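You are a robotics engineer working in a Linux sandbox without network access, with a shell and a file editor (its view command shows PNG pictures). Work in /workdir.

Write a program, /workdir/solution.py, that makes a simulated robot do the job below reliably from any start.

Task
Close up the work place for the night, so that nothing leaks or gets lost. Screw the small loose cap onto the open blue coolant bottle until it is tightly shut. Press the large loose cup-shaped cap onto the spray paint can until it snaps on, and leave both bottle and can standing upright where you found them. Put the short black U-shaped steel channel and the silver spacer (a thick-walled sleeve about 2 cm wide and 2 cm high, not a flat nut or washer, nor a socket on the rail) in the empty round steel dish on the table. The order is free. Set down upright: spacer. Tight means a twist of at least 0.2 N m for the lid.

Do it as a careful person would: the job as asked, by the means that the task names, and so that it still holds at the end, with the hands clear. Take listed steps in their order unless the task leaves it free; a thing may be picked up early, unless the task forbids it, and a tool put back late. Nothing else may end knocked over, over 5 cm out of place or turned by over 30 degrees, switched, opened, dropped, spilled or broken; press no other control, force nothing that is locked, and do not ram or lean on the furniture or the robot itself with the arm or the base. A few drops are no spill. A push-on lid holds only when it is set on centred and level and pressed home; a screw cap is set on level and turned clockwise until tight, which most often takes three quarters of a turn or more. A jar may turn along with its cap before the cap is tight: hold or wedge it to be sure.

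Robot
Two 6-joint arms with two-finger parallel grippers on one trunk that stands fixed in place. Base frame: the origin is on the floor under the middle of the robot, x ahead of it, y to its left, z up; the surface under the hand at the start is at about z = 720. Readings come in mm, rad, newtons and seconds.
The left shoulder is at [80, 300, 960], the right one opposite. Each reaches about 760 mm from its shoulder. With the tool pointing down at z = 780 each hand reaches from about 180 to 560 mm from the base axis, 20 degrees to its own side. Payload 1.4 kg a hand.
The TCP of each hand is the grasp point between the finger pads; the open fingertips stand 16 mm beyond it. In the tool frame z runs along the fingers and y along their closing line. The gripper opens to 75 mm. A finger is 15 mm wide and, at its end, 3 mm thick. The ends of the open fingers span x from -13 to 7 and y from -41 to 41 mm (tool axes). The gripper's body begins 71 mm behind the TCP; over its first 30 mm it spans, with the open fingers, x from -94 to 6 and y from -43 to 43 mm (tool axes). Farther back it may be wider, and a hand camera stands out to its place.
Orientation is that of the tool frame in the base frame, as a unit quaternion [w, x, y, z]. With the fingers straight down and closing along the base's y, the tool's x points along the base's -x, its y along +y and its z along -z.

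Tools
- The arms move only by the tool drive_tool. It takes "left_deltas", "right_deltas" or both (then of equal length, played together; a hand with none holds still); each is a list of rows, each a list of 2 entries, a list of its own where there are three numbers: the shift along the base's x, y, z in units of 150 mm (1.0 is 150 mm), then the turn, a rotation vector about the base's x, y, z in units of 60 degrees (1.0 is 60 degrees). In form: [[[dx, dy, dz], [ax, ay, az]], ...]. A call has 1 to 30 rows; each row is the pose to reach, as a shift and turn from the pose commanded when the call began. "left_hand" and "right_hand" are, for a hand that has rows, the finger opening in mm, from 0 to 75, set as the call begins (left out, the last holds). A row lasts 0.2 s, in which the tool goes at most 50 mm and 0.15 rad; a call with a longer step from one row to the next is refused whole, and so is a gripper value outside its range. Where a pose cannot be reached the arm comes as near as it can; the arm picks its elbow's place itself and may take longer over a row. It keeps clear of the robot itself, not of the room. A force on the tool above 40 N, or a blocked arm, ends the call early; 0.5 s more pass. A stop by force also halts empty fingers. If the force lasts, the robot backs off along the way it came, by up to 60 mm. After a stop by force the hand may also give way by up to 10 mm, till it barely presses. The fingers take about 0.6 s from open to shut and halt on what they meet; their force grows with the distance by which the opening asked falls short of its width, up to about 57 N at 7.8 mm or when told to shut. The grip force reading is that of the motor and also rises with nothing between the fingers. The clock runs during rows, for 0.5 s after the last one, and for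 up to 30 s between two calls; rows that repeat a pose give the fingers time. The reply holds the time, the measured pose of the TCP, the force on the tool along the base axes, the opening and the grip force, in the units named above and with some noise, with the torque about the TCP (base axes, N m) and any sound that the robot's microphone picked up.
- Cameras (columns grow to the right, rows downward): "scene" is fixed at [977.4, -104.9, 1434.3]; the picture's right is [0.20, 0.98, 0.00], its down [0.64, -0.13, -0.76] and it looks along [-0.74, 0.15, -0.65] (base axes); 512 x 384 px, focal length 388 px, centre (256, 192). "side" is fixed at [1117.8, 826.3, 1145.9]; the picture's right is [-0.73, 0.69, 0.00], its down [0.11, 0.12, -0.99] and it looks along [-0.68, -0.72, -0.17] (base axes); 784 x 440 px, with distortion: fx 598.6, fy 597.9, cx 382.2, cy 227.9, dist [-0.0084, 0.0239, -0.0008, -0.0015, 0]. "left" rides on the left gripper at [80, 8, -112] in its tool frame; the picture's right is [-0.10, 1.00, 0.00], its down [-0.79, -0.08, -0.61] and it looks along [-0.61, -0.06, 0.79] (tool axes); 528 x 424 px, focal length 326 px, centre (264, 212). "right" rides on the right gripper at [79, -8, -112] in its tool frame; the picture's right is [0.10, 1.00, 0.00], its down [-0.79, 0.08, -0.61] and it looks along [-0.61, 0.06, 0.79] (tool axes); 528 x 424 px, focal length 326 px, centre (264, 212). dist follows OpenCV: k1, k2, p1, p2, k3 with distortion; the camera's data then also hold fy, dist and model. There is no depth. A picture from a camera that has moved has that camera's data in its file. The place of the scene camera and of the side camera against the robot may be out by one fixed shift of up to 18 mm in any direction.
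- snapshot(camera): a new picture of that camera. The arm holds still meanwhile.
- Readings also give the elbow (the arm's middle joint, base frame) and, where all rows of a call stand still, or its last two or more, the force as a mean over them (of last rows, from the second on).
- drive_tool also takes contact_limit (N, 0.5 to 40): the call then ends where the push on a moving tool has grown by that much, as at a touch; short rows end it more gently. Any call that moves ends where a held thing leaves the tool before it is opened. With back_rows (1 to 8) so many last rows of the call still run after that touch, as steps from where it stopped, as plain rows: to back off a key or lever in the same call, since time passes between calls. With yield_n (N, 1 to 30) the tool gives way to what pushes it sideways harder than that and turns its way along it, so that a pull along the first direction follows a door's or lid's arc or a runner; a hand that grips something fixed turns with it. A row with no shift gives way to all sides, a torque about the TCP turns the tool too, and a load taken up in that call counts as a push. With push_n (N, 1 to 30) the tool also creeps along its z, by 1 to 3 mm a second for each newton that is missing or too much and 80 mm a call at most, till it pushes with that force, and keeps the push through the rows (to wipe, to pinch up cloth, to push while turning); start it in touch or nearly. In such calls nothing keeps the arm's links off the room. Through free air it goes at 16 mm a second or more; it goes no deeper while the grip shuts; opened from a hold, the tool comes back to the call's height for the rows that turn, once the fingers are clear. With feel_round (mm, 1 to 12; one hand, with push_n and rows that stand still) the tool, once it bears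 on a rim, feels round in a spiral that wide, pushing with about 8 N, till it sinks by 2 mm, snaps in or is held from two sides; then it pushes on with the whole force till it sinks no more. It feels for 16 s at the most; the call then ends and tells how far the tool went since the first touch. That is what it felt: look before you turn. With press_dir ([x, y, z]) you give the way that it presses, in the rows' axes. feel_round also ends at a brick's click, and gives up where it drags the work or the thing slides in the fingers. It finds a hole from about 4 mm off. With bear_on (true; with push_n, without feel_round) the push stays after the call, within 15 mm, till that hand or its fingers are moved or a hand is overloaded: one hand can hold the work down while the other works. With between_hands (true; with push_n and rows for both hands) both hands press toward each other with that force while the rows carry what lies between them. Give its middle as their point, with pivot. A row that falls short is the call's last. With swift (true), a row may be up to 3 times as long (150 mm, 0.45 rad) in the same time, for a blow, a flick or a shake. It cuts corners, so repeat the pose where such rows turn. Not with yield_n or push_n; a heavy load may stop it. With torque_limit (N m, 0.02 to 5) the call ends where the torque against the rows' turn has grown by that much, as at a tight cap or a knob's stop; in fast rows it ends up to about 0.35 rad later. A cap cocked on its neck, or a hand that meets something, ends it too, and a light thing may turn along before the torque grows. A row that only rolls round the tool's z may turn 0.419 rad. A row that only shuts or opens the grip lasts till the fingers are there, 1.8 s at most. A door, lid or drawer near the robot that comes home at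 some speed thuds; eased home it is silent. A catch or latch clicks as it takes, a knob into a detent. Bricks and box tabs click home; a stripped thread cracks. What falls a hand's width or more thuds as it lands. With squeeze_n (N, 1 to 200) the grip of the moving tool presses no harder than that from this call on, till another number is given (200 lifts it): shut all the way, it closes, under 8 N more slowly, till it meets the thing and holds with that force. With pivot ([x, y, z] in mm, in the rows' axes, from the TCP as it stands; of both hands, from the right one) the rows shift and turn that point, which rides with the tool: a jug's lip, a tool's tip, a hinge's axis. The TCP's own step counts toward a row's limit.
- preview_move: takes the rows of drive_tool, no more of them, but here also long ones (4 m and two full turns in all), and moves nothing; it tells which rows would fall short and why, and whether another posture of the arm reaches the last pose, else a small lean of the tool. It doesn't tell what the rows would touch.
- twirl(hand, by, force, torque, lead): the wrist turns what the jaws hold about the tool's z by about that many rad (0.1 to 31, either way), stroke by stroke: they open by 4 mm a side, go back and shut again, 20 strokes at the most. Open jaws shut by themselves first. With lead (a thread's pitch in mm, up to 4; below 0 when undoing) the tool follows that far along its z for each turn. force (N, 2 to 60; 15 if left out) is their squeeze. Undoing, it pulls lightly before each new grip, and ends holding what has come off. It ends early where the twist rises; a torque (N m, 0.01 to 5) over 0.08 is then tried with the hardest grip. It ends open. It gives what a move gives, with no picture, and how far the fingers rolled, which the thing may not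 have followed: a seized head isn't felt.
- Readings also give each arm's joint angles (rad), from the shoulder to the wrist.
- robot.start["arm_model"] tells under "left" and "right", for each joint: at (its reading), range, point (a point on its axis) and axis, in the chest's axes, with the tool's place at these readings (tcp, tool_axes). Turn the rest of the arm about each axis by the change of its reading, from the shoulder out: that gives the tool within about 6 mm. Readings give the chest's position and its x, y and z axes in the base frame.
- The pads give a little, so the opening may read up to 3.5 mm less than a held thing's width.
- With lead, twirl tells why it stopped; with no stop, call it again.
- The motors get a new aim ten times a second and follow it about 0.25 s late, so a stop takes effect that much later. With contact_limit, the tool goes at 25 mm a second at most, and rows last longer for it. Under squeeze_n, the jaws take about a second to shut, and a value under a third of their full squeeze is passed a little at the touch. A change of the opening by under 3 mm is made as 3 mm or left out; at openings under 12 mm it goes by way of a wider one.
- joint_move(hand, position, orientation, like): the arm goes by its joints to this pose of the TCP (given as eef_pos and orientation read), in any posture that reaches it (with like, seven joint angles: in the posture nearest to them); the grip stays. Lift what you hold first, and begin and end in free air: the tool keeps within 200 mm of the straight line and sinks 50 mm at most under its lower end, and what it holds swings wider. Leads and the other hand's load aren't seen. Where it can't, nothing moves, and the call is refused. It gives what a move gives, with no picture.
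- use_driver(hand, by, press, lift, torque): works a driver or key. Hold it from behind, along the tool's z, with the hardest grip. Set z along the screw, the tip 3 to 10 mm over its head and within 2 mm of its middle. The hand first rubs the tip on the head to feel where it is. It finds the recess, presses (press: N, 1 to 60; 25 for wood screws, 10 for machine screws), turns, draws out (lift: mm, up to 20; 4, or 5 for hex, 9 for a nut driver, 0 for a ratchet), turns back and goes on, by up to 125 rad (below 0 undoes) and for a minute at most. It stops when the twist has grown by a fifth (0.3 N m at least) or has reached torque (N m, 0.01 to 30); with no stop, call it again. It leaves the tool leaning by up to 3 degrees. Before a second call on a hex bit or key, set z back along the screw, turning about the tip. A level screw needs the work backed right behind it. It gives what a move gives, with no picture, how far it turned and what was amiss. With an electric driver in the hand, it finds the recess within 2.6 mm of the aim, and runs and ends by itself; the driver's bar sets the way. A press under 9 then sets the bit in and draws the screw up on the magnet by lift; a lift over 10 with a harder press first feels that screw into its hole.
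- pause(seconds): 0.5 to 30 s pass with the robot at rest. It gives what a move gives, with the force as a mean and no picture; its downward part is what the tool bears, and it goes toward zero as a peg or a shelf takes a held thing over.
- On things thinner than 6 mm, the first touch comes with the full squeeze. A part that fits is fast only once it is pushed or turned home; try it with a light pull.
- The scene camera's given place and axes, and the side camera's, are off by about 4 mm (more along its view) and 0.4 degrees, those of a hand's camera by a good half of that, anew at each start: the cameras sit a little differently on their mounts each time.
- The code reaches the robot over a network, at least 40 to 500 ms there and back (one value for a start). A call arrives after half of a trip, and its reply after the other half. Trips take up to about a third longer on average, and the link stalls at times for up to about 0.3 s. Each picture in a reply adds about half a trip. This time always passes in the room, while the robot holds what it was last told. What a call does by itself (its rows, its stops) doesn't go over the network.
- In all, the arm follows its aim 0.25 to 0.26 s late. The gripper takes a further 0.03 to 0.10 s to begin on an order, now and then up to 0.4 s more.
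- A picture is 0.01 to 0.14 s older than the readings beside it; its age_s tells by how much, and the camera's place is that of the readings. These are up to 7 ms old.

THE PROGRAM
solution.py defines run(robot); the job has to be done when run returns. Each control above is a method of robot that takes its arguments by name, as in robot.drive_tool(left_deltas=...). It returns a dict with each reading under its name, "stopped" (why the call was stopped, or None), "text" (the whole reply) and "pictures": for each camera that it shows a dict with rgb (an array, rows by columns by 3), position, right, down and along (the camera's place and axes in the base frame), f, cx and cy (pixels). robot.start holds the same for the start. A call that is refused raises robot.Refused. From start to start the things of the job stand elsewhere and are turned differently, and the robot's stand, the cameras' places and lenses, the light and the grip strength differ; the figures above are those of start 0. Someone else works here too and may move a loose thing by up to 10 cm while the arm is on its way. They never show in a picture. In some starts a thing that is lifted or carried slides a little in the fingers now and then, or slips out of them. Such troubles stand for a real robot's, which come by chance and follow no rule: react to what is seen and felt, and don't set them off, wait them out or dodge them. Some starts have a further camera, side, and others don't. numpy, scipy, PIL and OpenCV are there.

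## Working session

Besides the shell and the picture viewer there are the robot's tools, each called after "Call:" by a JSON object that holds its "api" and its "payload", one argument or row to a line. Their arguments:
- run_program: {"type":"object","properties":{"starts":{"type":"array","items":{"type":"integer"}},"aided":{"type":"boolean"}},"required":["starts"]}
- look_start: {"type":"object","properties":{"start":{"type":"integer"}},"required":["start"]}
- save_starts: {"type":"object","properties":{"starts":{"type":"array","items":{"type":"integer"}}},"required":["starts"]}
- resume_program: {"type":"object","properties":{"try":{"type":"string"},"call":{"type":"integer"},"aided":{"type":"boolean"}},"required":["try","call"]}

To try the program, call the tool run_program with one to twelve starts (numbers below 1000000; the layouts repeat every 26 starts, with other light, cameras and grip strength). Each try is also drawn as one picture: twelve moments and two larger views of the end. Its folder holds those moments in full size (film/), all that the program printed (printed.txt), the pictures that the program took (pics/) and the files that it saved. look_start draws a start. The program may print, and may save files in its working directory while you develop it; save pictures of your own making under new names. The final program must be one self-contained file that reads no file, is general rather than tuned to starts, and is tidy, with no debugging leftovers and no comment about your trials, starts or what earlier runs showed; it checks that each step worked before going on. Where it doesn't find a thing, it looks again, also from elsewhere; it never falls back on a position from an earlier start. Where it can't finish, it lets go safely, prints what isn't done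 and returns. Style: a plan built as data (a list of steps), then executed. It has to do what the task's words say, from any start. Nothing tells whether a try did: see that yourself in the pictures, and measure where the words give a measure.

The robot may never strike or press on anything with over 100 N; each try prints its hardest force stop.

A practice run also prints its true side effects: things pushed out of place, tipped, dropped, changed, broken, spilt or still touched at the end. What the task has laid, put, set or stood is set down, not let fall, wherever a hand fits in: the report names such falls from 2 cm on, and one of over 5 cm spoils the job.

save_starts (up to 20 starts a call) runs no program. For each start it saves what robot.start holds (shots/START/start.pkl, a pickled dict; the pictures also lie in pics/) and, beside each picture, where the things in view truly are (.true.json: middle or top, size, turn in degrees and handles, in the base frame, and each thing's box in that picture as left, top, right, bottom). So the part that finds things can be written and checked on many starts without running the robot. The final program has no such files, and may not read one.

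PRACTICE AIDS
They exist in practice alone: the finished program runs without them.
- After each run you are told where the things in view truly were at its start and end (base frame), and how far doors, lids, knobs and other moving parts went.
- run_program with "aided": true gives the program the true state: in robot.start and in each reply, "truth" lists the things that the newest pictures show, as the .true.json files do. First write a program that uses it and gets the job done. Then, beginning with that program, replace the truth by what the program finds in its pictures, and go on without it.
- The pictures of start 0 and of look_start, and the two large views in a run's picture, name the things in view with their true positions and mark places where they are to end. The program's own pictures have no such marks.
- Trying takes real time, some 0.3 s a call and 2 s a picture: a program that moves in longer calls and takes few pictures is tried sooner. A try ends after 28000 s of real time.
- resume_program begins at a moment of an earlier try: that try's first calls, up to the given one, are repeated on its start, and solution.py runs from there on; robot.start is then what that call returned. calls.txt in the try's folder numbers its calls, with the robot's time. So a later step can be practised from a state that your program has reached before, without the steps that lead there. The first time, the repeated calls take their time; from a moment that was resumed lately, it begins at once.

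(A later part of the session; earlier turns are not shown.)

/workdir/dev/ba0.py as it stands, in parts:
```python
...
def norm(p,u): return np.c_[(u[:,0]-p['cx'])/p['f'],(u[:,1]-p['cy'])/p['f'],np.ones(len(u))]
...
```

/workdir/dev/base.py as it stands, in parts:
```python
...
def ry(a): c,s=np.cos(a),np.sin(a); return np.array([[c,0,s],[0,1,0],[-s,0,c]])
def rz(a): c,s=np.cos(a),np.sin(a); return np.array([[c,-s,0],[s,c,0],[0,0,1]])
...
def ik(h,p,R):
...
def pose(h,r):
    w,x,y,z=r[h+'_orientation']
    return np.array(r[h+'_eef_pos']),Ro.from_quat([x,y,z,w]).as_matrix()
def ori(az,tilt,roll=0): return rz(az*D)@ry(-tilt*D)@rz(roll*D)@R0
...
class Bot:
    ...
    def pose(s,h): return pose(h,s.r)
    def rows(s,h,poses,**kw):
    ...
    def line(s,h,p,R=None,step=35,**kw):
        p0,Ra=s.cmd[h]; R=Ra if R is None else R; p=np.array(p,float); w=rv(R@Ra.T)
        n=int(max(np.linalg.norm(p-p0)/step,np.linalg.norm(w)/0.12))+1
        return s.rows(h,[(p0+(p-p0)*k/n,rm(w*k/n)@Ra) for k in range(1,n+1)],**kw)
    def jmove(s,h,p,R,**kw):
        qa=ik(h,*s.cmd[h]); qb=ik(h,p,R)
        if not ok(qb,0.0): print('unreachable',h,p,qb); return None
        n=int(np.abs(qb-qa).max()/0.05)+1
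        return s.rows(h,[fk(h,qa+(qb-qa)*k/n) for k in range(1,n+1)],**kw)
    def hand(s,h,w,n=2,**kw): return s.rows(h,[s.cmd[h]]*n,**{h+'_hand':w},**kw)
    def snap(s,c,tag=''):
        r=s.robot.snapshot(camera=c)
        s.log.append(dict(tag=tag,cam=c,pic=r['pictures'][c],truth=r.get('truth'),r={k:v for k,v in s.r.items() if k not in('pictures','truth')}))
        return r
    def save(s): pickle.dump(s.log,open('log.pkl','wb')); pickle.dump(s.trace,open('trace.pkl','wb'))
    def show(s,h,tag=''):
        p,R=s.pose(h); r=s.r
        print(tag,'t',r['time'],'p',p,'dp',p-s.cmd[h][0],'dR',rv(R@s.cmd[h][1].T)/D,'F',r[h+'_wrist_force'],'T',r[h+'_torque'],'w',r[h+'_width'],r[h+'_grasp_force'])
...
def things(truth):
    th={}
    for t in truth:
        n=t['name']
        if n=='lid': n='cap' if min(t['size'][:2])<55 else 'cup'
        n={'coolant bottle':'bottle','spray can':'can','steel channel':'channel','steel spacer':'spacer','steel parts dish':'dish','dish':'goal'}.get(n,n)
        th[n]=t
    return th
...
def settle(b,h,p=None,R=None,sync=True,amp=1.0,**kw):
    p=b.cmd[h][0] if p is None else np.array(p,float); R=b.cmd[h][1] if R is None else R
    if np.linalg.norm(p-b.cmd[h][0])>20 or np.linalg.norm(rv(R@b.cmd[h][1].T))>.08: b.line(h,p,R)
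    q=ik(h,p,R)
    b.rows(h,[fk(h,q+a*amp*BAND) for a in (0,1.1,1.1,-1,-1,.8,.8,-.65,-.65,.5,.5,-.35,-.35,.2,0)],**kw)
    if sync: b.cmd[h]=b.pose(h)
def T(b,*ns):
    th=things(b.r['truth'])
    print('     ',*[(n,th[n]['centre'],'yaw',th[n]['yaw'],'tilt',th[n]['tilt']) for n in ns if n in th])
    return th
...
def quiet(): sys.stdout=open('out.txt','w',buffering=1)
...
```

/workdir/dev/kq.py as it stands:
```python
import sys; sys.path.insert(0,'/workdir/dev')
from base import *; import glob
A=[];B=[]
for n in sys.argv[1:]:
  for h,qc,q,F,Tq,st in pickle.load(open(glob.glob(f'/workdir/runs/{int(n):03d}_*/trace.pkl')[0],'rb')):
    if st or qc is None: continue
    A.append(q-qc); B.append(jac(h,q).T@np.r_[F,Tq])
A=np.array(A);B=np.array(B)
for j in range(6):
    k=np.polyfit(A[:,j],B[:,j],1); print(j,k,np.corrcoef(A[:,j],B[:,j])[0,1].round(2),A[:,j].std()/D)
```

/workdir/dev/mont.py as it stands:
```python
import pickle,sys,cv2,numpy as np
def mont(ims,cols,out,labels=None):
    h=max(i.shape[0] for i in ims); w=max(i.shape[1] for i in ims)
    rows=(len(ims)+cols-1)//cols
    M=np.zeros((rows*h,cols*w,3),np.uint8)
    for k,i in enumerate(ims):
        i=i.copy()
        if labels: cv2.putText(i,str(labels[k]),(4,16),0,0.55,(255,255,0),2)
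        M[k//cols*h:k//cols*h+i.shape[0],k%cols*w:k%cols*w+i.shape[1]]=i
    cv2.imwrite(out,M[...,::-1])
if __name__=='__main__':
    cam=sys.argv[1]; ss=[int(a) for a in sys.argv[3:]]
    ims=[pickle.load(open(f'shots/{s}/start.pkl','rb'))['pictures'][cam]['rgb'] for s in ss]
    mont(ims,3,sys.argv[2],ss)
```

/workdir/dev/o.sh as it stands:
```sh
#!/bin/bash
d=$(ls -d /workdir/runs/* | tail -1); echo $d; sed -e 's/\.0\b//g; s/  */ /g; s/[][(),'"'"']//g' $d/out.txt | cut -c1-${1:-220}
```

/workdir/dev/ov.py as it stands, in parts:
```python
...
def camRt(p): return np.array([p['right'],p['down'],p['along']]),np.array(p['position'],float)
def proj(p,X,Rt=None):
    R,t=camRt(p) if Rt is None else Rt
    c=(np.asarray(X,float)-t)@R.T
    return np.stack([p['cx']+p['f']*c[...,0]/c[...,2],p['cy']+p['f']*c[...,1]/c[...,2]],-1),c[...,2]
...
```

```bash
cd /workdir; dev/o.sh | sed 's/yaw -*[0-9]* //g' | paste -sd' \n'; python dev/kq.py 13 14
```

```text
/workdir/runs/014_start10  t 54.6 p  367.8 -160.6 940.9 dp  1.1 0.7 -0.4 dR  0.1 -0.35 -0.1  F 0.5 -0.4 0.5 T 0.01 0 0.02 w 64.3 20
 cup 365 -166 920 tilt 1 can 364 -166 809 tilt 0  t 58.3 p  368.5 -160.7 931.4 dp 1.8 0.6 0.1 dR  0.1 -0.35 -0.1  F -0.7 -0.7 -0.3 T -0.02 0.01 0.01 w 64.3 20
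 cup 365 -166 911 tilt 1 can 364 -166 809 tilt 0  t 62 p  368.2 -161.1 927.  dp 1.5 0.2 0.7 dR -0.02 -0.23 -0.25 F -2.1 -0.9 -1.6 T 0 -0.04 0.02 w 64.3 19.5
 cup 365 -167 907 tilt 1 can 364 -166 809 tilt 0  t 65.8 p  366.6 -161.1 920.7 dp -0.1 0.2 -0.6 dR  0.02 0.01 -0.11 F 0.3 -0.3 -0.6 T 0.02 0.01 0.03 w 64.3 19.3
 cup 363 -167 900 tilt 1 can 364 -166 809 tilt 0  t 69.5 p  367.7 -161.2 918.  dp 1. 0.1 1.7 dR  0.1 -0.35 -0.1  F -1.6 -0.1 -1.7 T 0.01 -0.04 -0.01 w 64.3 19.6
 cup 365 -167 897 tilt 1 can 364 -166 809 tilt 0 4 off -1.6 -1.2 -2.7 -0.3 0.42 -0.15 F 0.9 0.9 1.1 0 0.02 -0.02 64.3
 cup 362 -168 895 tilt 1 can 364 -166 809 tilt 0 8 off -1.8 -0.5 -4.  -0.22 0.67 -0.23 F 1.3 0.4 4.4 0.01 0.05 -0.02 64.3
 cup 362 -167 894 tilt 1 can 364 -166 809 tilt 0 12 off -2.3 -0.1 -5.1 -0.22 0.67 -0.23 F 0 0.4 7.7 -0.05 0.12 0.03 64.3
 cup 363 -167 894 tilt 1 can 364 -166 809 tilt 0 heard: snap
16 off -3.3 0.1 -6.7 -0.05 0.96 -0.2  F 1.6 0.3 11.3 0.06 0.23 0.01 64.3  cup 362 -166 893 tilt 1 can 363 -166 810 tilt 0
20 off -2.7 -0.6 -7.6 -0.19 1.04 -0.22 F 0.9 -0.4 13.9 0.02 0.07 -0.05 64.3  cup 364 -166 893 tilt 0 can 364 -166 809 tilt 0
24 off -2.9 -1.1 -8.4 -0.21 1.27 -0.32 F 0.1 0.6 17.6 0.02 0.02 -0.01 64.3  cup 364 -166 893 tilt 0 can 364 -166 809 tilt 0
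28 off  -5.3 -0.6 -11.1 -0.7 2.22 -0.12 F 0.5 -0.1 20 0 0.03 -0.02 64.3  cup 364 -166 893 tilt 0 can 364 -166 809 tilt 0
32 off  -8.5 -1.8 -21.5 -0.96 3.15 -0.5  F 2.7 0.2 19 0.13 0.13 -0.04 64.3  cup 364 -166 893 tilt 0 can 364 -166 809 tilt 0
20 off  -5.5 -0.9 -18.4 -0.94 2.56 -0.52 F -0.1 -0.1 7.5 0.13 -0.1 -0.02 64.3  cup 364 -166 893 tilt 0 can 364 -166 809 tilt 0
10 off  -4. -1.4 -17.1 -0.82 2.33 -0.27 F 2.2 1.5 0.4 0.09 -0.13 0.01 64.3  cup 363 -167 893 tilt 0 can 363 -167 809 tilt 0
0 off  -3.6 -1.4 -14.9 -0.9 2.06 -0.16 F 1.1 0.7 -6.4 0.04 -0.12 -0.04 64.3  cup 362 -168 894 tilt 0 can 362 -168 810 tilt 0
 cup 361 -168 893 tilt 0 can 361 -168 809 tilt 0
0 [-27.09   0.03] -0.34 0.12781250457471355
1 [66.34  0.08] 0.95 1.8637736005382524
2 [64.83 -0.06] 0.89 1.9031944805210774
3 [8.47 0.09] 0.47 2.8705724098585903
4 [10.58  0.02] 0.59 0.26803762727576175
5 [3.7 0. ] 0.27 0.27590613153342763
```

```bash
cd /workdir; cat > solution.py <<'EOF'
import sys; sys.path.insert(0,'/workdir/dev')
from base import *
KQ=np.array([80,80,80,10,10,10.])
def run(robot):
    quiet()
    b=Bot(robot); h='right'
    b.hand(h,0,n=3,squeeze_n=40); b.show(h)
    p0,R=b.pose(h)
    for off in ((3,0),(0,3),(-5,0),(0,-5),(7,0),(0,8),(-11,0)):
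        th=things(b.r['truth']); d=np.array(th['can']['centre'][:2]+[930])+[*off,0]-th['cup']['centre']
        p0=b.pose(h)[0]+d
        settle(b,h,p0,R,sync=False); print('OFF',off); T(b,'cup','can')
        for dz in (15,28,40):
            settle(b,h,p0-[0,0,dz],R,sync=False,amp=.5); print(dz,b.pose(h)[0]-b.cmd[h][0],b.r[h+'_wrist_force'],end=''); T(b,'cup','can')
        b.line(h,p0+[0,0,10])
    b.save()
EOF
```

```text
(no output)
```

Call:
{"api": "resume_program", "payload": {
  "try": "013_start10",
  "call": 30,
  "aided": true
}}

```text
start 10: the program ran to its end; ended at 165 s after 36 calls; force stops 0; side effects: spray paint/cap is still touched; picture: runs/015_start10/film.png
truly, at the start (base frame, mm): coolant bottle middle [478.0, 355.0, 831.0], turned -102.0 degrees; spray can middle [364.0, -166.0, 809.0], turned 15.0 degrees; steel channel middle [373.0, 43.0, 733.0], turned -67.0 degrees; dish top [552.0, -14.0, 734.0], turned 14.0 degrees; steel spacer middle [412.0, 113.0, 730.0], turned -25.0 degrees; lid middle [520.0, -170.0, 746.0], turned -90.0 degrees; cross screwdriver middle [615.0, -350.0, 735.0], turned -86.0 degrees; flat screwdriver middle [665.0, -370.0, 735.0], turned -83.0 degrees; nut middle [595.0, 560.0, 724.0], turned -90.0 degrees; nut middle [601.0, 532.0, 724.0], turned -65.0 degrees; nut middle [607.0, 504.0, 724.0], turned -40.0 degrees; socket middle [612.0, 636.0, 742.0], turned -90.0 degrees; steel parts dish middle [552.0, -14.0, 741.0], turned 14.0 degrees; insulating tape middle [625.0, -535.0, 729.0], turned -90.0 degrees; socket middle [612.0, 669.0, 742.0], turned -90.0 degrees; socket middle [612.0, 702.0, 742.0], turned -90.0 degrees
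truly, at the end (base frame, mm): coolant bottle middle [478.0, 355.0, 831.0], turned -102.0 degrees; spray can middle [368.0, -166.0, 809.0], turned 16.0 degrees; steel channel middle [373.0, 43.0, 733.0], turned -67.0 degrees; dish top [552.0, -14.0, 734.0], turned 14.0 degrees; steel spacer middle [412.0, 113.0, 730.0], turned -25.0 degrees; lid middle [360.0, -165.0, 936.0], turned -105.0 degrees; steel parts dish middle [552.0, -14.0, 741.0], turned 14.0 degrees; cross screwdriver middle [615.0, -350.0, 735.0], turned -86.0 degrees; nut middle [595.0, 560.0, 724.0], turned -90.0 degrees; nut middle [601.0, 532.0, 724.0], turned -65.0 degrees; socket middle [612.0, 636.0, 742.0], turned -90.0 degrees; nut middle [607.0, 504.0, 724.0], turned -40.0 degrees; socket middle [612.0, 669.0, 742.0], turned -90.0 degrees; flat screwdriver middle [665.0, -370.0, 735.0], turned -83.0 degrees; socket middle [612.0, 702.0, 742.0], turned -90.0 degrees; washer middle [600.0, 400.0, 721.0], turned -90.0 degrees
```

```bash
cd /workdir; dev/o.sh | sed 's/yaw -*[0-9]* //g'
```

```text
/workdir/runs/015_start10
 t 52.2 p  367.5 -160.8 951.7 dp 0.8 0.5 0.4 dR  0.05 -0.24 0.01 F 2 -0.1 -0.2 T -0.01 0.04 0.02 w 63.8 40.6
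OFF 3 0
 cup 369 -165 931 tilt 2 can 364 -166 809 tilt 0
15 1.4 0.2 2.1 -2 -1.2 1.2 cup 369 -166 917 tilt 1 can 364 -166 809 tilt 0
28 1.8 0.5 1.1 1 0.8 0 cup 369 -166 903 tilt 1 can 364 -166 809 tilt 0
40 -1.6 -0.2 4.  0.6 -0.6 2.6 cup 366 -166 894 tilt 1 can 366 -167 809 tilt 0
OFF 0 3
 cup 367 -164 931 tilt 1 can 366 -167 809 tilt 0
15  1. -0.1 0.5 -0.3 -1.2 -0.1 cup 368 -165 916 tilt 1 can 366 -167 809 tilt 0
28 1.8 0.1 1.3 -1.2 -0.6 -0.9 cup 368 -164 903 tilt 1 can 366 -167 809 tilt 0
40 -0. -0.6 4.5 2.4 1.2 2.7 cup 366 -165 894 tilt 1 can 366 -167 809 tilt 0
OFF -5 0
 cup 364 -165 931 tilt 1 can 367 -165 809 tilt 0
15  0.9 -0.3 -0.6 0.6 0.9 -0.1 cup 363 -165 915 tilt 1 can 367 -165 809 tilt 0
28  1.9 1.2 -1.2 0.8 0.2 0.9 cup 364 -163 901 tilt 1 can 367 -165 809 tilt 0
40 2.5 1.9 3.9 -1.4 -1.3 1.4 cup 365 -163 895 tilt 1 can 367 -165 809 tilt 0
OFF 0 -5
 cup 369 -170 931 tilt 1 can 367 -165 809 tilt 0
15 1.6 0.5 0.6 -0.7 -0.2 -1.7 cup 369 -169 916 tilt 1 can 367 -165 809 tilt 0
28 0.6 0.3 1.  0.3 -0.7 0.1 cup 368 -169 903 tilt 1 can 367 -165 809 tilt 0
40 0.4 2.9 3.9 1.3 -0.8 1.4 cup 368 -166 894 tilt 1 can 368 -165 809 tilt 0
OFF 7 0
 cup 376 -164 931 tilt 1 can 368 -165 809 tilt 0
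15 1.4 1. 0.7 -1.5 -0.6 -1 cup 376 -164 916 tilt 1 can 368 -165 809 tilt 0
28 -0. 0.1 0.5 -3 -1.3 -0.1 cup 375 -164 903 tilt 1 can 368 -165 809 tilt 0
40 -4.9 -0.5 3.4 -2.8 -0.9 1.7 cup 370 -165 894 tilt 1 can 369 -165 810 tilt 0
OFF 0 8
 cup 369 -157 929 tilt 1 can 368 -166 809 tilt 0
15  1.4 0.6 -0.5 0.2 0.4 -1 cup 370 -157 915 tilt 1 can 368 -166 809 tilt 0
28  1.2 -0. 0.1 -2.5 -0.5 -1.2 cup 370 -158 903 tilt 1 can 368 -166 809 tilt 0
40  0. -3.1 3.7 3.6 1.9 3.8 cup 369 -162 895 tilt 2 can 368 -166 809 tilt 0
OFF -11 0
 cup 358 -164 930 tilt 1 can 368 -166 809 tilt 0
15  1.5 -0.2 1.5 -1.8 -1.3 -0.2 cup 358 -165 917 tilt 1 can 368 -166 809 tilt 0
28 2.3 0.4 1.3 -0.9 -0.7 -0.8 cup 359 -164 904 tilt 1 can 368 -166 809 tilt 0
40 5.7 0.1 5.1 -0.3 -1.1 0.2 cup 363 -164 896 tilt 2 can 368 -166 809 tilt 0
```

```bash
cd /workdir; cat > solution.py <<'EOF'
import sys; sys.path.insert(0,'/workdir/dev')
from base import *
def P(h,az,r,z,t):
    s=SIDE[h]; return np.array([60+r*np.cos(az*D),s*(300+r*np.sin(az*D)),z]),ori(s*az,t)
def run(robot):
    quiet()
    b=Bot(robot)
    for h in SIDE:
        p,R=b.cmd[h]; b.line(h,p+[0,0,60]); b.line(h,p+[0,0,130],R@ry(-10*D).T if False else rz(np.arctan2(p[1]-300*SIDE[h],p[0]-60))@ry(-10*D)@rz(-np.arctan2(p[1]-300*SIDE[h],p[0]-60))@R)
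    for h in SIDE: b.jmove(h,*P(h,0,220,1020,12)); b.rows(h,[b.cmd[h]]*2); b.show(h)
    b.snap('scene','A')
    for h in SIDE: b.snap(h,'A')
    for h in SIDE:
        b.jmove(h,*P(h,-35,280,1020,12)); b.rows(h,[b.cmd[h]]*2); b.snap(h,'B'); b.show(h)
        b.jmove(h,*P(h,-10,400,1020,18)); b.rows(h,[b.cmd[h]]*2); b.snap(h,'C'); b.show(h)
        b.jmove(h,*P(h,0,220,1020,12))
    b.save()
EOF
python - <<'EOF'
import sys; sys.path.insert(0,'/workdir/dev'); sys.path.insert(0,'/workdir')
from solution import *
for a in ((0,220,1020,12),(-35,280,1020,12),(-10,400,1020,18)): print(ik('left',*P('left',*a)))
for s in range(26):
    d=pickle.load(open(f'/workdir/shots/{s}/start.pkl','rb')); print(s,np.round(d['left_eef_pos']).astype(int),np.round(d['right_eef_pos']).astype(int),np.round(d['pictures']['scene']['position']).astype(int),end=' | ')
EOF
```

```text
[ 0.   -0.21  1.84  1.3  -0.    0.  ]
[-0.61  0.02  1.64  1.28 -0.   -0.  ]
[-0.17  0.4   1.18  1.25  0.    0.  ]
0 [306 301 884] [ 394 -300  884] [ 977 -105 1434] | 1 [397 300 886] [ 308 -300  885] [1001  -97 1368] | 2 [496 303 885] [ 303 -302  884] [ 893   70 1512] | 3 [323 540 888] [ 398 -299  886] [1038  478 1426] | 4 [307 300 885] [ 398 -300  885] [ 682  609 1355] | 5 [323 538 888] [ 398 -300  884] [ 808  470 1638] | 6 [399 300 886] [ 398 -303  884] [1058  308 1363] | 7 [393 298 890] [ 394 -303  884] [1044  457 1765] | 8 [306 299 885] [ 394 -300  884] [ 620 -427 1593] | 9 [302 302 888] [ 398 -300  884] [ 940  271 1550] | 10 [294 567 888] [ 398 -300  885] [ 824 -163 1641] | 11 [307 302 884] [ 306 -300  884] [ 996   88 1578] | 12 [306 556 888] [ 398 -302  884] [ 915  531 1477] | 13 [303 302 888] [ 398 -302  885] [ 927  251 1458] | 14 [306 302 885] [ 307 -300  884] [ 730  517 1462] | 15 [398 303 885] [ 398 -303  884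] [ 861  290 1566] | 16 [397 298 886] [ 398 -300  885] [ 903  245 1517] | 17 [305 300 886] [ 398 -303  886] [ 734  454 1524] | 18 [398 299 886] [ 308 -299  885] [1043   69 1370] | 19 [307 300 884] [ 397 -300  884] [ 968   36 1511] | 20 [397 300 886] [ 306 -300  885] [ 614 -459 1534] | 21 [306 300 884] [ 396 -300  884] [ 886 -305 1514] | 22 [499 300 889] [ 397 -301  885] [1024 -221 1436] | 23 [497 301 884] [ 305 -300  884] [1139 -101 1371] | 24 [326 537 887] [ 396 -300  884] [ 769 1075 1668] | 25 [395 300 890] [ 398 -303  884] [1354 -150 1660] | 
```

Call:
{"api": "run_program", "payload": {
  "starts": [0,1,2,3,4,5,6,7,8,9,11,12],
  "aided": true
}}

```text
start 0: the program ran to its end; ended at 39 s after 25 calls; force stops 0; side effects: none; picture: runs/016_start0/film.png
truly, at the start (base frame, mm): coolant bottle middle [430.0, 225.0, 831.0], turned -151.0 degrees; spray can middle [346.0, -219.0, 809.0], turned -113.0 degrees; steel channel middle [333.0, -127.0, 733.0], turned 113.0 degrees; dish top [562.0, -40.0, 734.0], turned 83.0 degrees; steel spacer middle [349.0, -12.0, 730.0], turned -147.0 degrees; lid middle [520.0, -220.0, 746.0], turned -90.0 degrees; cross screwdriver middle [615.0, -400.0, 735.0], turned -86.0 degrees; lid middle [540.0, 200.0, 731.0], turned -90.0 degrees; flat screwdriver middle [665.0, -420.0, 735.0], turned -83.0 degrees; washer middle [600.0, 290.0, 721.0], turned -90.0 degrees; washer middle [600.0, 350.0, 721.0], turned -90.0 degrees; steel parts dish middle [562.0, -40.0, 741.0], turned 83.0 degrees; washer middle [608.0, 320.0, 721.0], turned -90.0 degrees; nut middle [607.0, 454.0, 724.0], turned -40.0 degrees; nut middle [601.0, 482.0, 724.0], turned -65.0 degrees; sponge middle [750.0, -330.0,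 736.0]
truly, at the end (base frame, mm): coolant bottle middle [430.0, 225.0, 831.0], turned -151.0 degrees; spray can middle [346.0, -219.0, 809.0], turned -113.0 degrees; steel channel middle [333.0, -127.0, 733.0], turned 113.0 degrees; dish top [562.0, -40.0, 734.0], turned 83.0 degrees; steel spacer middle [349.0, -12.0, 730.0], turned -147.0 degrees; lid middle [520.0, -220.0, 746.0], turned -90.0 degrees; lid middle [540.0, 200.0, 731.0], turned -90.0 degrees; washer middle [600.0, 290.0, 721.0], turned -90.0 degrees; washer middle [600.0, 350.0, 721.0], turned -90.0 degrees; washer middle [608.0, 320.0, 721.0], turned -90.0 degrees

start 1: the program ran to its end; ended at 33 s after 25 calls; force stops 0; side effects: none; picture: runs/016_start1/film.png
truly, at the start (base frame, mm): coolant bottle middle [396.0, 195.0, 831.0], turned -87.0 degrees; spray can middle [414.0, -266.0, 809.0], turned -64.0 degrees; steel channel middle [372.0, -70.0, 733.0], turned -92.0 degrees; dish top [542.0, 35.0, 734.0], turned -154.0 degrees; steel spacer middle [323.0, -40.0, 730.0], turned -88.0 degrees; lid middle [540.0, 200.0, 731.0], turned -90.0 degrees; washer middle [600.0, 290.0, 721.0], turned -90.0 degrees; lid middle [520.0, -220.0, 746.0], turned -90.0 degrees; washer middle [600.0, 350.0, 721.0], turned -90.0 degrees; washer middle [608.0, 320.0, 721.0], turned -90.0 degrees; nut middle [607.0, 454.0, 724.0], turned -40.0 degrees; nut middle [601.0, 482.0, 724.0], turned -65.0 degrees; nut middle [595.0, 510.0, 724.0], turned -90.0 degrees; steel parts dish middle [542.0, 35.0, 741.0], turned -154.0 degrees; cross screwdriver middle [615.0, -400.0, 735.0], turned -86.0 degrees; hex key middle [730.0, 430.0, 722.0], turned -140.0 degrees
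truly, at the end (base frame, mm): coolant bottle middle [396.0, 195.0, 831.0], turned -87.0 degrees; spray can middle [414.0, -266.0, 809.0], turned -64.0 degrees; steel channel middle [372.0, -70.0, 733.0], turned -92.0 degrees; dish top [542.0, 35.0, 734.0], turned -154.0 degrees; steel spacer middle [323.0, -40.0, 730.0], turned -88.0 degrees; lid middle [520.0, -220.0, 746.0], turned -90.0 degrees; lid middle [540.0, 200.0, 731.0], turned -90.0 degrees; washer middle [600.0, 290.0, 721.0], turned -90.0 degrees; washer middle [600.0, 350.0, 721.0], turned -90.0 degrees; washer middle [608.0, 320.0, 721.0], turned -90.0 degrees; cross screwdriver middle [615.0, -400.0, 735.0], turned -86.0 degrees

start 2: the program ran to its end; ended at 39 s after 25 calls; force stops 0; side effects: none; picture: runs/016_start2/film.png
truly, at the start (base frame, mm): coolant bottle middle [390.0, 260.0, 831.0], turned -138.0 degrees; spray can middle [405.0, -240.0, 809.0], turned -61.0 degrees; steel channel middle [345.0, 73.0, 733.0], turned -90.0 degrees; dish top [501.0, 8.0, 734.0], turned -105.0 degrees; steel spacer middle [450.0, 171.0, 730.0], turned -99.0 degrees; lid middle [540.0, 250.0, 731.0], turned -90.0 degrees; washer middle [600.0, 340.0, 721.0], turned -90.0 degrees; washer middle [608.0, 370.0, 721.0], turned -90.0 degrees; washer middle [600.0, 400.0, 721.0], turned -90.0 degrees; nut middle [607.0, 504.0, 724.0], turned -40.0 degrees; lid middle [520.0, -170.0, 746.0], turned -90.0 degrees; nut middle [601.0, 532.0, 724.0], turned -65.0 degrees; nut middle [595.0, 560.0, 724.0], turned -90.0 degrees; hex key middle [730.0, 480.0, 722.0], turned -140.0 degrees; steel parts dish middle [501.0, 8.0, 741.0], turned -105.0 degrees; cross screwdriver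 middle [615.0, -350.0, 735.0], turned -86.0 degrees
truly, at the end (base frame, mm): coolant bottle middle [390.0, 260.0, 831.0], turned -138.0 degrees; spray can middle [405.0, -240.0, 809.0], turned -61.0 degrees; steel channel middle [345.0, 73.0, 733.0], turned -90.0 degrees; dish top [501.0, 8.0, 734.0], turned -105.0 degrees; steel spacer middle [450.0, 171.0, 730.0], turned -99.0 degrees; lid middle [540.0, 250.0, 731.0], turned -90.0 degrees; lid middle [520.0, -170.0, 746.0], turned -90.0 degrees; washer middle [600.0, 340.0, 721.0], turned -90.0 degrees; washer middle [600.0, 400.0, 721.0], turned -90.0 degrees; washer middle [608.0, 370.0, 721.0], turned -90.0 degrees; cross screwdriver middle [615.0, -350.0, 735.0], turned -86.0 degrees

start 3: the program ran to its end; ended at 35 s after 25 calls; force stops 0; side effects: none; picture: runs/016_start3/film.png
truly, at the start (base frame, mm): coolant bottle middle [426.0, 301.0, 831.0], turned 75.0 degrees; spray can middle [429.0, -231.0, 809.0], turned -94.0 degrees; steel channel middle [470.0, -137.0, 733.0], turned 4.0 degrees; dish top [607.0, 36.0, 734.0], turned -82.0 degrees; steel spacer middle [397.0, 121.0, 730.0], turned 21.0 degrees; lid middle [570.0, -220.0, 746.0], turned -90.0 degrees; cross screwdriver middle [665.0, -400.0, 735.0], turned -86.0 degrees; nut middle [645.0, 510.0, 724.0], turned -90.0 degrees; flat screwdriver middle [715.0, -420.0, 735.0], turned -83.0 degrees; nut middle [651.0, 482.0, 724.0], turned -65.0 degrees; socket middle [662.0, 586.0, 742.0], turned -90.0 degrees; socket middle [662.0, 619.0, 742.0], turned -90.0 degrees; nut middle [657.0, 454.0, 724.0], turned -40.0 degrees; socket middle [662.0, 652.0, 742.0], turned -90.0 degrees; washer middle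 [650.0, 350.0, 721.0], turned -90.0 degrees; steel parts dish middle [607.0, 36.0, 741.0], turned -82.0 degrees
truly, at the end (base frame, mm): coolant bottle middle [426.0, 301.0, 831.0], turned 75.0 degrees; spray can middle [429.0, -231.0, 809.0], turned -94.0 degrees; steel channel middle [470.0, -137.0, 733.0], turned 4.0 degrees; dish top [607.0, 36.0, 734.0], turned -82.0 degrees; steel spacer middle [397.0, 121.0, 730.0], turned 21.0 degrees; lid middle [570.0, -220.0, 746.0], turned -90.0 degrees; lid middle [590.0, 200.0, 731.0], turned -90.0 degrees

start 4: the program ran to its end; ended at 33 s after 25 calls; force stops 0; side effects: none; picture: runs/016_start4/film.png
truly, at the start (base frame, mm): coolant bottle middle [460.0, 258.0, 831.0], turned 70.0 degrees; spray can middle [407.0, -211.0, 809.0], turned -79.0 degrees; steel channel middle [375.0, -77.0, 733.0], turned 57.0 degrees; dish top [543.0, -35.0, 734.0], turned 120.0 degrees; steel spacer middle [483.0, 145.0, 730.0], turned 60.0 degrees; lid middle [520.0, -220.0, 746.0], turned -90.0 degrees; cross screwdriver middle [615.0, -400.0, 735.0], turned -86.0 degrees; lid middle [540.0, 200.0, 731.0], turned -90.0 degrees; flat screwdriver middle [665.0, -420.0, 735.0], turned -83.0 degrees; washer middle [600.0, 290.0, 721.0], turned -90.0 degrees; steel parts dish middle [543.0, -35.0, 741.0], turned 120.0 degrees; washer middle [600.0, 350.0, 721.0], turned -90.0 degrees; washer middle [608.0, 320.0, 721.0], turned -90.0 degrees; nut middle [607.0, 454.0, 724.0], turned -40.0 degrees; nut middle [601.0, 482.0, 724.0], turned -65.0 degrees; sponge middle [750.0, -330.0, 736.0]
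truly, at the end (base frame, mm): coolant bottle middle [460.0, 258.0, 831.0], turned 70.0 degrees; spray can middle [407.0, -211.0, 809.0], turned -79.0 degrees; steel channel middle [375.0, -77.0, 733.0], turned 57.0 degrees; dish top [543.0, -35.0, 734.0], turned 120.0 degrees; steel spacer middle [483.0, 145.0, 730.0], turned 60.0 degrees; lid middle [520.0, -220.0, 746.0], turned -90.0 degrees; lid middle [540.0, 200.0, 731.0], turned -90.0 degrees; washer middle [600.0, 290.0, 721.0], turned -90.0 degrees; washer middle [600.0, 350.0, 721.0], turned -90.0 degrees; washer middle [608.0, 320.0, 721.0], turned -90.0 degrees; cross screwdriver middle [615.0, -400.0, 735.0], turned -86.0 degrees

start 5: the program ran to its end; ended at 47 s after 25 calls; force stops 0; side effects: none; picture: runs/016_start5/film.png
truly, at the start (base frame, mm): coolant bottle middle [455.0, 316.0, 831.0], turned -120.0 degrees; spray can middle [471.0, -256.0, 809.0], turned 161.0 degrees; steel channel middle [402.0, -12.0, 733.0], turned -94.0 degrees; dish top [578.0, -39.0, 734.0], turned 163.0 degrees; steel spacer middle [418.0, 57.0, 730.0], turned 40.0 degrees; lid middle [570.0, -220.0, 746.0], turned -90.0 degrees; cross screwdriver middle [665.0, -400.0, 735.0], turned -86.0 degrees; steel parts dish middle [578.0, -39.0, 741.0], turned 163.0 degrees; nut middle [645.0, 510.0, 724.0], turned -90.0 degrees; flat screwdriver middle [715.0, -420.0, 735.0], turned -83.0 degrees; nut middle [651.0, 482.0, 724.0], turned -65.0 degrees; nut middle [657.0, 454.0, 724.0], turned -40.0 degrees; insulating tape middle [675.0, -585.0, 729.0], turned -90.0 degrees
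truly, at the end (base frame, mm): coolant bottle middle [455.0, 316.0, 831.0], turned -120.0 degrees; spray can middle [471.0, -256.0, 809.0], turned 161.0 degrees; steel channel middle [402.0, -12.0, 733.0], turned -94.0 degrees; dish top [578.0, -39.0, 734.0], turned 163.0 degrees; steel spacer middle [418.0, 57.0, 730.0], turned 40.0 degrees; lid middle [570.0, -220.0, 746.0], turned -90.0 degrees; lid middle [590.0, 200.0, 731.0], turned -90.0 degrees

start 6: the program ran to its end; ended at 37 s after 25 calls; force stops 0; side effects: none; picture: runs/016_start6/film.png
truly, at the start (base frame, mm): coolant bottle middle [484.0, 101.0, 831.0], turned 119.0 degrees; spray can middle [499.0, -345.0, 809.0], turned -158.0 degrees; steel channel middle [480.0, -74.0, 733.0], turned -160.0 degrees; dish top [648.0, -108.0, 734.0], turned -149.0 degrees; steel spacer middle [505.0, -147.0, 730.0], turned 25.0 degrees; lid middle [620.0, -270.0, 746.0], turned -90.0 degrees; lid middle [640.0, 150.0, 731.0], turned -90.0 degrees; washer middle [700.0, 300.0, 721.0], turned -90.0 degrees; washer middle [700.0, 240.0, 721.0], turned -90.0 degrees; washer middle [708.0, 270.0, 721.0], turned -90.0 degrees; steel parts dish middle [648.0, -108.0, 741.0], turned -149.0 degrees; nut middle [707.0, 404.0, 724.0], turned -40.0 degrees; nut middle [701.0, 432.0, 724.0], turned -65.0 degrees; nut middle [695.0, 460.0, 724.0], turned -90.0 degrees; cross screwdriver middle [715.0, -450.0, 735.0], turned -86.0 degrees; socket middle [712.0, 536.0, 742.0], turned -90.0 degrees
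truly, at the end (base frame, mm): coolant bottle middle [484.0, 101.0, 831.0], turned 119.0 degrees; spray can middle [499.0, -345.0, 809.0], turned -158.0 degrees; steel channel middle [480.0, -74.0, 733.0], turned -160.0 degrees; dish top [648.0, -108.0, 734.0], turned -149.0 degrees; steel spacer middle [505.0, -147.0, 730.0], turned 25.0 degrees; lid middle [620.0, -270.0, 746.0], turned -90.0 degrees

start 7: the program ran to its end; ended at 38 s after 25 calls; force stops 0; side effects: none; picture: runs/016_start7/film.png
truly, at the start (base frame, mm): coolant bottle middle [444.0, 155.0, 831.0], turned -45.0 degrees; spray can middle [496.0, -314.0, 809.0], turned 7.0 degrees; steel channel middle [558.0, -105.0, 733.0], turned 54.0 degrees; dish top [614.0, 32.0, 734.0], turned 163.0 degrees; steel spacer middle [386.0, 27.0, 730.0], turned 137.0 degrees; lid middle [570.0, -220.0, 746.0], turned -90.0 degrees; lid middle [590.0, 200.0, 731.0], turned -90.0 degrees; washer middle [650.0, 290.0, 721.0], turned -90.0 degrees; washer middle [650.0, 350.0, 721.0], turned -90.0 degrees; washer middle [658.0, 320.0, 721.0], turned -90.0 degrees; cross screwdriver middle [665.0, -400.0, 735.0], turned -86.0 degrees; nut middle [657.0, 454.0, 724.0], turned -40.0 degrees; nut middle [651.0, 482.0, 724.0], turned -65.0 degrees; flat screwdriver middle [715.0, -420.0, 735.0], turned -83.0 degrees; nut middle [645.0, 510.0, 724.0], turned -90.0 degrees; steel parts dish middle [614.0, 32.0, 741.0], turned 163.0 degrees
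truly, at the end (base frame, mm): coolant bottle middle [444.0, 155.0, 831.0], turned -45.0 degrees; spray can middle [496.0, -314.0, 809.0], turned 7.0 degrees; steel channel middle [558.0, -105.0, 733.0], turned 54.0 degrees; dish top [614.0, 32.0, 734.0], turned 163.0 degrees; steel spacer middle [386.0, 27.0, 730.0], turned 137.0 degrees; lid middle [570.0, -220.0, 746.0], turned -90.0 degrees; lid middle [590.0, 200.0, 731.0], turned -90.0 degrees

start 8: the program ran to its end; ended at 39 s after 25 calls; force stops 0; side effects: none; picture: runs/016_start8/film.png
truly, at the start (base frame, mm): coolant bottle middle [427.0, 231.0, 831.0], turned -11.0 degrees; spray can middle [416.0, -186.0, 809.0], turned 58.0 degrees; steel channel middle [463.0, -22.0, 733.0], turned 49.0 degrees; dish top [614.0, 16.0, 734.0], turned -166.0 degrees; steel spacer middle [382.0, 116.0, 730.0], turned -17.0 degrees; lid middle [570.0, -220.0, 746.0], turned -90.0 degrees; cross screwdriver middle [665.0, -400.0, 735.0], turned -86.0 degrees; lid middle [590.0, 200.0, 731.0], turned -90.0 degrees; flat screwdriver middle [715.0, -420.0, 735.0], turned -83.0 degrees; washer middle [650.0, 290.0, 721.0], turned -90.0 degrees; washer middle [650.0, 350.0, 721.0], turned -90.0 degrees; washer middle [658.0, 320.0, 721.0], turned -90.0 degrees; steel parts dish middle [614.0, 16.0, 741.0], turned -166.0 degrees; nut middle [657.0, 454.0, 724.0], turned -40.0 degrees; nut middle [651.0, 482.0, 724.0], turned -65.0 degrees; insulating tape middle [675.0, -585.0, 729.0], turned -90.0 degrees
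truly, at the end (base frame, mm): coolant bottle middle [427.0, 231.0, 831.0], turned -11.0 degrees; spray can middle [416.0, -186.0, 809.0], turned 58.0 degrees; steel channel middle [463.0, -22.0, 733.0], turned 49.0 degrees; dish top [614.0, 16.0, 734.0], turned -166.0 degrees; steel spacer middle [382.0, 116.0, 730.0], turned -17.0 degrees; lid middle [570.0, -220.0, 746.0], turned -90.0 degrees; lid middle [590.0, 200.0, 731.0], turned -90.0 degrees

start 9: the program ran to its end; ended at 35 s after 25 calls; force stops 0; side effects: none; picture: runs/016_start9/film.png
truly, at the start (base frame, mm): coolant bottle middle [429.0, 255.0, 831.0], turned -178.0 degrees; spray can middle [543.0, -176.0, 809.0], turned 109.0 degrees; steel channel middle [432.0, -100.0, 733.0], turned -4.0 degrees; dish top [614.0, -26.0, 734.0], turned 179.0 degrees; steel spacer middle [475.0, -32.0, 730.0], turned -172.0 degrees; lid middle [570.0, -270.0, 746.0], turned -90.0 degrees; cross screwdriver middle [665.0, -450.0, 735.0], turned -86.0 degrees; lid middle [590.0, 150.0, 731.0], turned -90.0 degrees; steel parts dish middle [614.0, -26.0, 741.0], turned 179.0 degrees; flat screwdriver middle [715.0, -470.0, 735.0], turned -83.0 degrees; washer middle [650.0, 300.0, 721.0], turned -90.0 degrees; washer middle [658.0, 270.0, 721.0], turned -90.0 degrees; nut middle [657.0, 404.0, 724.0], turned -40.0 degrees; nut middle [651.0, 432.0, 724.0], turned -65.0 degrees; nut middle [645.0, 460.0, 724.0], turned -90.0 degrees; sponge middle [800.0, -380.0, 736.0]
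truly, at the end (base frame, mm): coolant bottle middle [429.0, 255.0, 831.0], turned -178.0 degrees; spray can middle [543.0, -176.0, 809.0], turned 109.0 degrees; steel channel middle [432.0, -100.0, 733.0], turned -4.0 degrees; dish top [614.0, -26.0, 734.0], turned 179.0 degrees; steel spacer middle [475.0, -32.0, 730.0], turned -172.0 degrees; lid middle [570.0, -270.0, 746.0], turned -90.0 degrees; lid middle [590.0, 150.0, 731.0], turned -90.0 degrees

start 11: the program ran to its end; ended at 38 s after 25 calls; force stops 0; side effects: none; picture: runs/016_start11/film.png
truly, at the start (base frame, mm): coolant bottle middle [423.0, 211.0, 831.0], turned 80.0 degrees; spray can middle [439.0, -339.0, 809.0], turned -37.0 degrees; steel channel middle [438.0, -139.0, 733.0], turned 16.0 degrees; dish top [611.0, -131.0, 734.0], turned -16.0 degrees; steel spacer middle [465.0, 45.0, 730.0], turned 125.0 degrees; lid middle [570.0, -270.0, 746.0], turned -90.0 degrees; lid middle [590.0, 150.0, 731.0], turned -90.0 degrees; washer middle [650.0, 300.0, 721.0], turned -90.0 degrees; steel parts dish middle [611.0, -131.0, 741.0], turned -16.0 degrees; washer middle [650.0, 240.0, 721.0], turned -90.0 degrees; washer middle [658.0, 270.0, 721.0], turned -90.0 degrees; cross screwdriver middle [665.0, -450.0, 735.0], turned -86.0 degrees
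truly, at the end (base frame, mm): coolant bottle middle [423.0, 211.0, 831.0], turned 80.0 degrees; spray can middle [439.0, -339.0, 809.0], turned -37.0 degrees; steel channel middle [438.0, -139.0, 733.0], turned 16.0 degrees; dish top [611.0, -131.0, 734.0], turned -16.0 degrees; steel spacer middle [465.0, 45.0, 730.0], turned 125.0 degrees; lid middle [570.0, -270.0, 746.0], turned -90.0 degrees; lid middle [590.0, 150.0, 731.0], turned -90.0 degrees

start 12: the program ran to its end; ended at 36 s after 25 calls; force stops 0; side effects: none; picture: runs/016_start12/film.png
truly, at the start (base frame, mm): coolant bottle middle [479.0, 306.0, 831.0], turned 96.0 degrees; spray can middle [393.0, -129.0, 809.0], turned -130.0 degrees; steel channel middle [345.0, 63.0, 733.0], turned 29.0 degrees; dish top [529.0, 36.0, 734.0], turned 15.0 degrees; steel spacer middle [401.0, -40.0, 730.0], turned 115.0 degrees; lid middle [520.0, -220.0, 746.0], turned -90.0 degrees; cross screwdriver middle [615.0, -400.0, 735.0], turned -86.0 degrees; flat screwdriver middle [665.0, -420.0, 735.0], turned -83.0 degrees; nut middle [595.0, 510.0, 724.0], turned -90.0 degrees; socket middle [612.0, 586.0, 742.0], turned -90.0 degrees; socket middle [612.0, 619.0, 742.0], turned -90.0 degrees; nut middle [601.0, 482.0, 724.0], turned -65.0 degrees; socket middle [612.0, 652.0, 742.0], turned -90.0 degrees; nut middle [607.0, 454.0, 724.0], turned -40.0 degrees; sponge middle [750.0, -330.0, 736.0]; bolt middle [665.0, 595.0, 729.0], turned -55.0 degrees
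truly, at the end (base frame, mm): coolant bottle middle [479.0, 306.0, 831.0], turned 96.0 degrees; spray can middle [393.0, -129.0, 809.0], turned -130.0 degrees; steel channel middle [345.0, 63.0, 733.0], turned 29.0 degrees; dish top [529.0, 36.0, 734.0], turned 15.0 degrees; steel spacer middle [401.0, -40.0, 730.0], turned 115.0 degrees; lid middle [520.0, -220.0, 746.0], turned -90.0 degrees; lid middle [540.0, 200.0, 731.0], turned -90.0 degrees; cross screwdriver middle [615.0, -400.0, 735.0], turned -86.0 degrees
```

```bash
cd /workdir; cat > dev/vm.py <<'EOF'
import sys; sys.path.insert(0,'/workdir/dev')
from mont import *
# usage: vm.py cols scale run:start:id ...
c=int(sys.argv[1]); k=float(sys.argv[2]); ims=[]
for a in sys.argv[3:]:
    r,s,i=a.split(':'); L=pickle.load(open(f'/workdir/runs/{int(r):03d}_start{s}/log.pkl','rb'))
    ims.append(cv2.resize(L[int(i)]['pic']['rgb'],None,fx=k,fy=k,interpolation=cv2.INTER_AREA if k<1 else cv2.INTER_CUBIC))
mont(ims,c,'/workdir/v/a.png',sys.argv[3:])
EOF
python dev/vm.py 3 1 16:4:0 16:4:1 16:4:2 16:4:3 16:4:4 16:4:5 16:8:0 16:8:3 16:8:5
```

```text
(no output)
```

View /workdir/v/a.png

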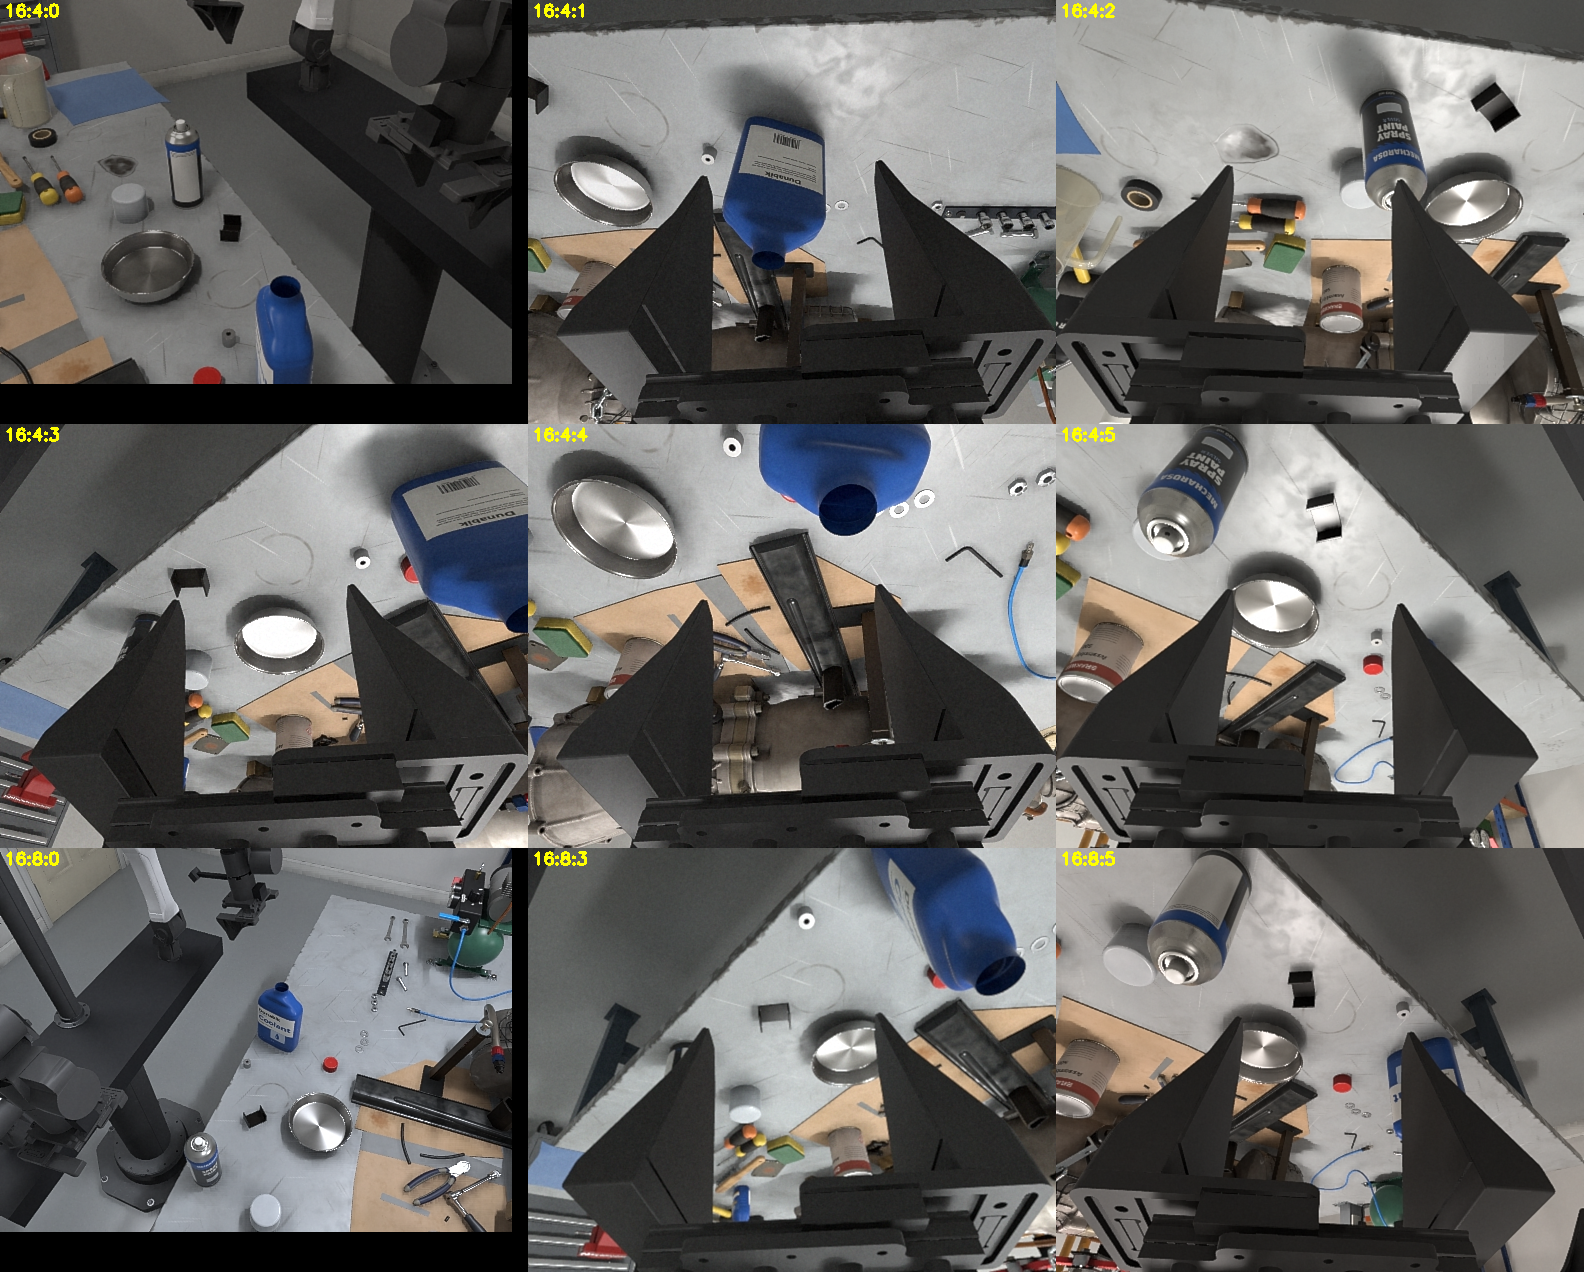

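```bash
cd /workdir; cat > /tmp/c.py <<'EOF'
import sys; sys.path.insert(0,'/workdir/dev')
from ov import *; import json,glob
# rectified side views: resample picture on a vertical plane through the thing
def rect(p,c,half,z0,z1,k,dist=None):
    R,t=camRt(p); v=np.array(c[:2])-t[:2]; v/=np.linalg.norm(v); s=np.array([v[1],-v[0],0])
    a,z=np.meshgrid(np.arange(-half,half,1/k),np.arange(z1,z0,-1/k))
    X=np.array([c[0],c[1],0])+a[...,None]*s+z[...,None]*[0,0,1]
    u,_=proj(p,X); im=cv2.remap(p['rgb'],(u[...,0]-.5).astype('f4'),(u[...,1]-.5).astype('f4'),cv2.INTER_CUBIC)
    im=(255*(im/255.)**.7).astype('u1')
    for zz in range(720,z1,20): y=int((z1-zz)*k); cv2.line(im,(0,y),(8,y),(255,255,0),1); cv2.putText(im,str(zz-720),(10,y+4),0,.35,(255,255,0),1)
    return im
out=[];lab=[]
for n,cnt in (('coolant bottle',3),('spray can',1),('steel parts dish',1)):
    c=[]
    for s in range(40):
        d=pickle.load(open(f'shots/{s}/start.pkl','rb')); p=d['pictures']['side']
        for t in json.load(open(f'shots/{s}/pics/000_side.true.json'))['things']:
            if t['name']==n and 'box' in t:
                v=np.array(t['centre'])-p['position']; el=np.degrees(np.arcsin(-v[2]/np.linalg.norm(v)))
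                rel=(t['yaw']-np.degrees(np.arctan2(v[1],v[0])))%180
                c.append((np.linalg.norm(v)/p['f'],el,rel,s,t,p))
    c.sort(key=lambda x:x[0])
    if cnt==3: sel=[x for x in c if abs(x[2]-90)<14][:2]+[x for x in c if min(x[2],180-x[2])<12][:2]
    else: sel=c[:2]
    for x in sel:
        out.append(rect(x[5],x[4]['centre'],95,690,970,2)); lab.append(f'{x[3]} el{x[1]:.0f} rel{x[2]:.0f} {x[0]:.1f}')
mont(out,4,'v/a.png',lab)
EOF
python /tmp/c.py
```

```text
(no output)
```

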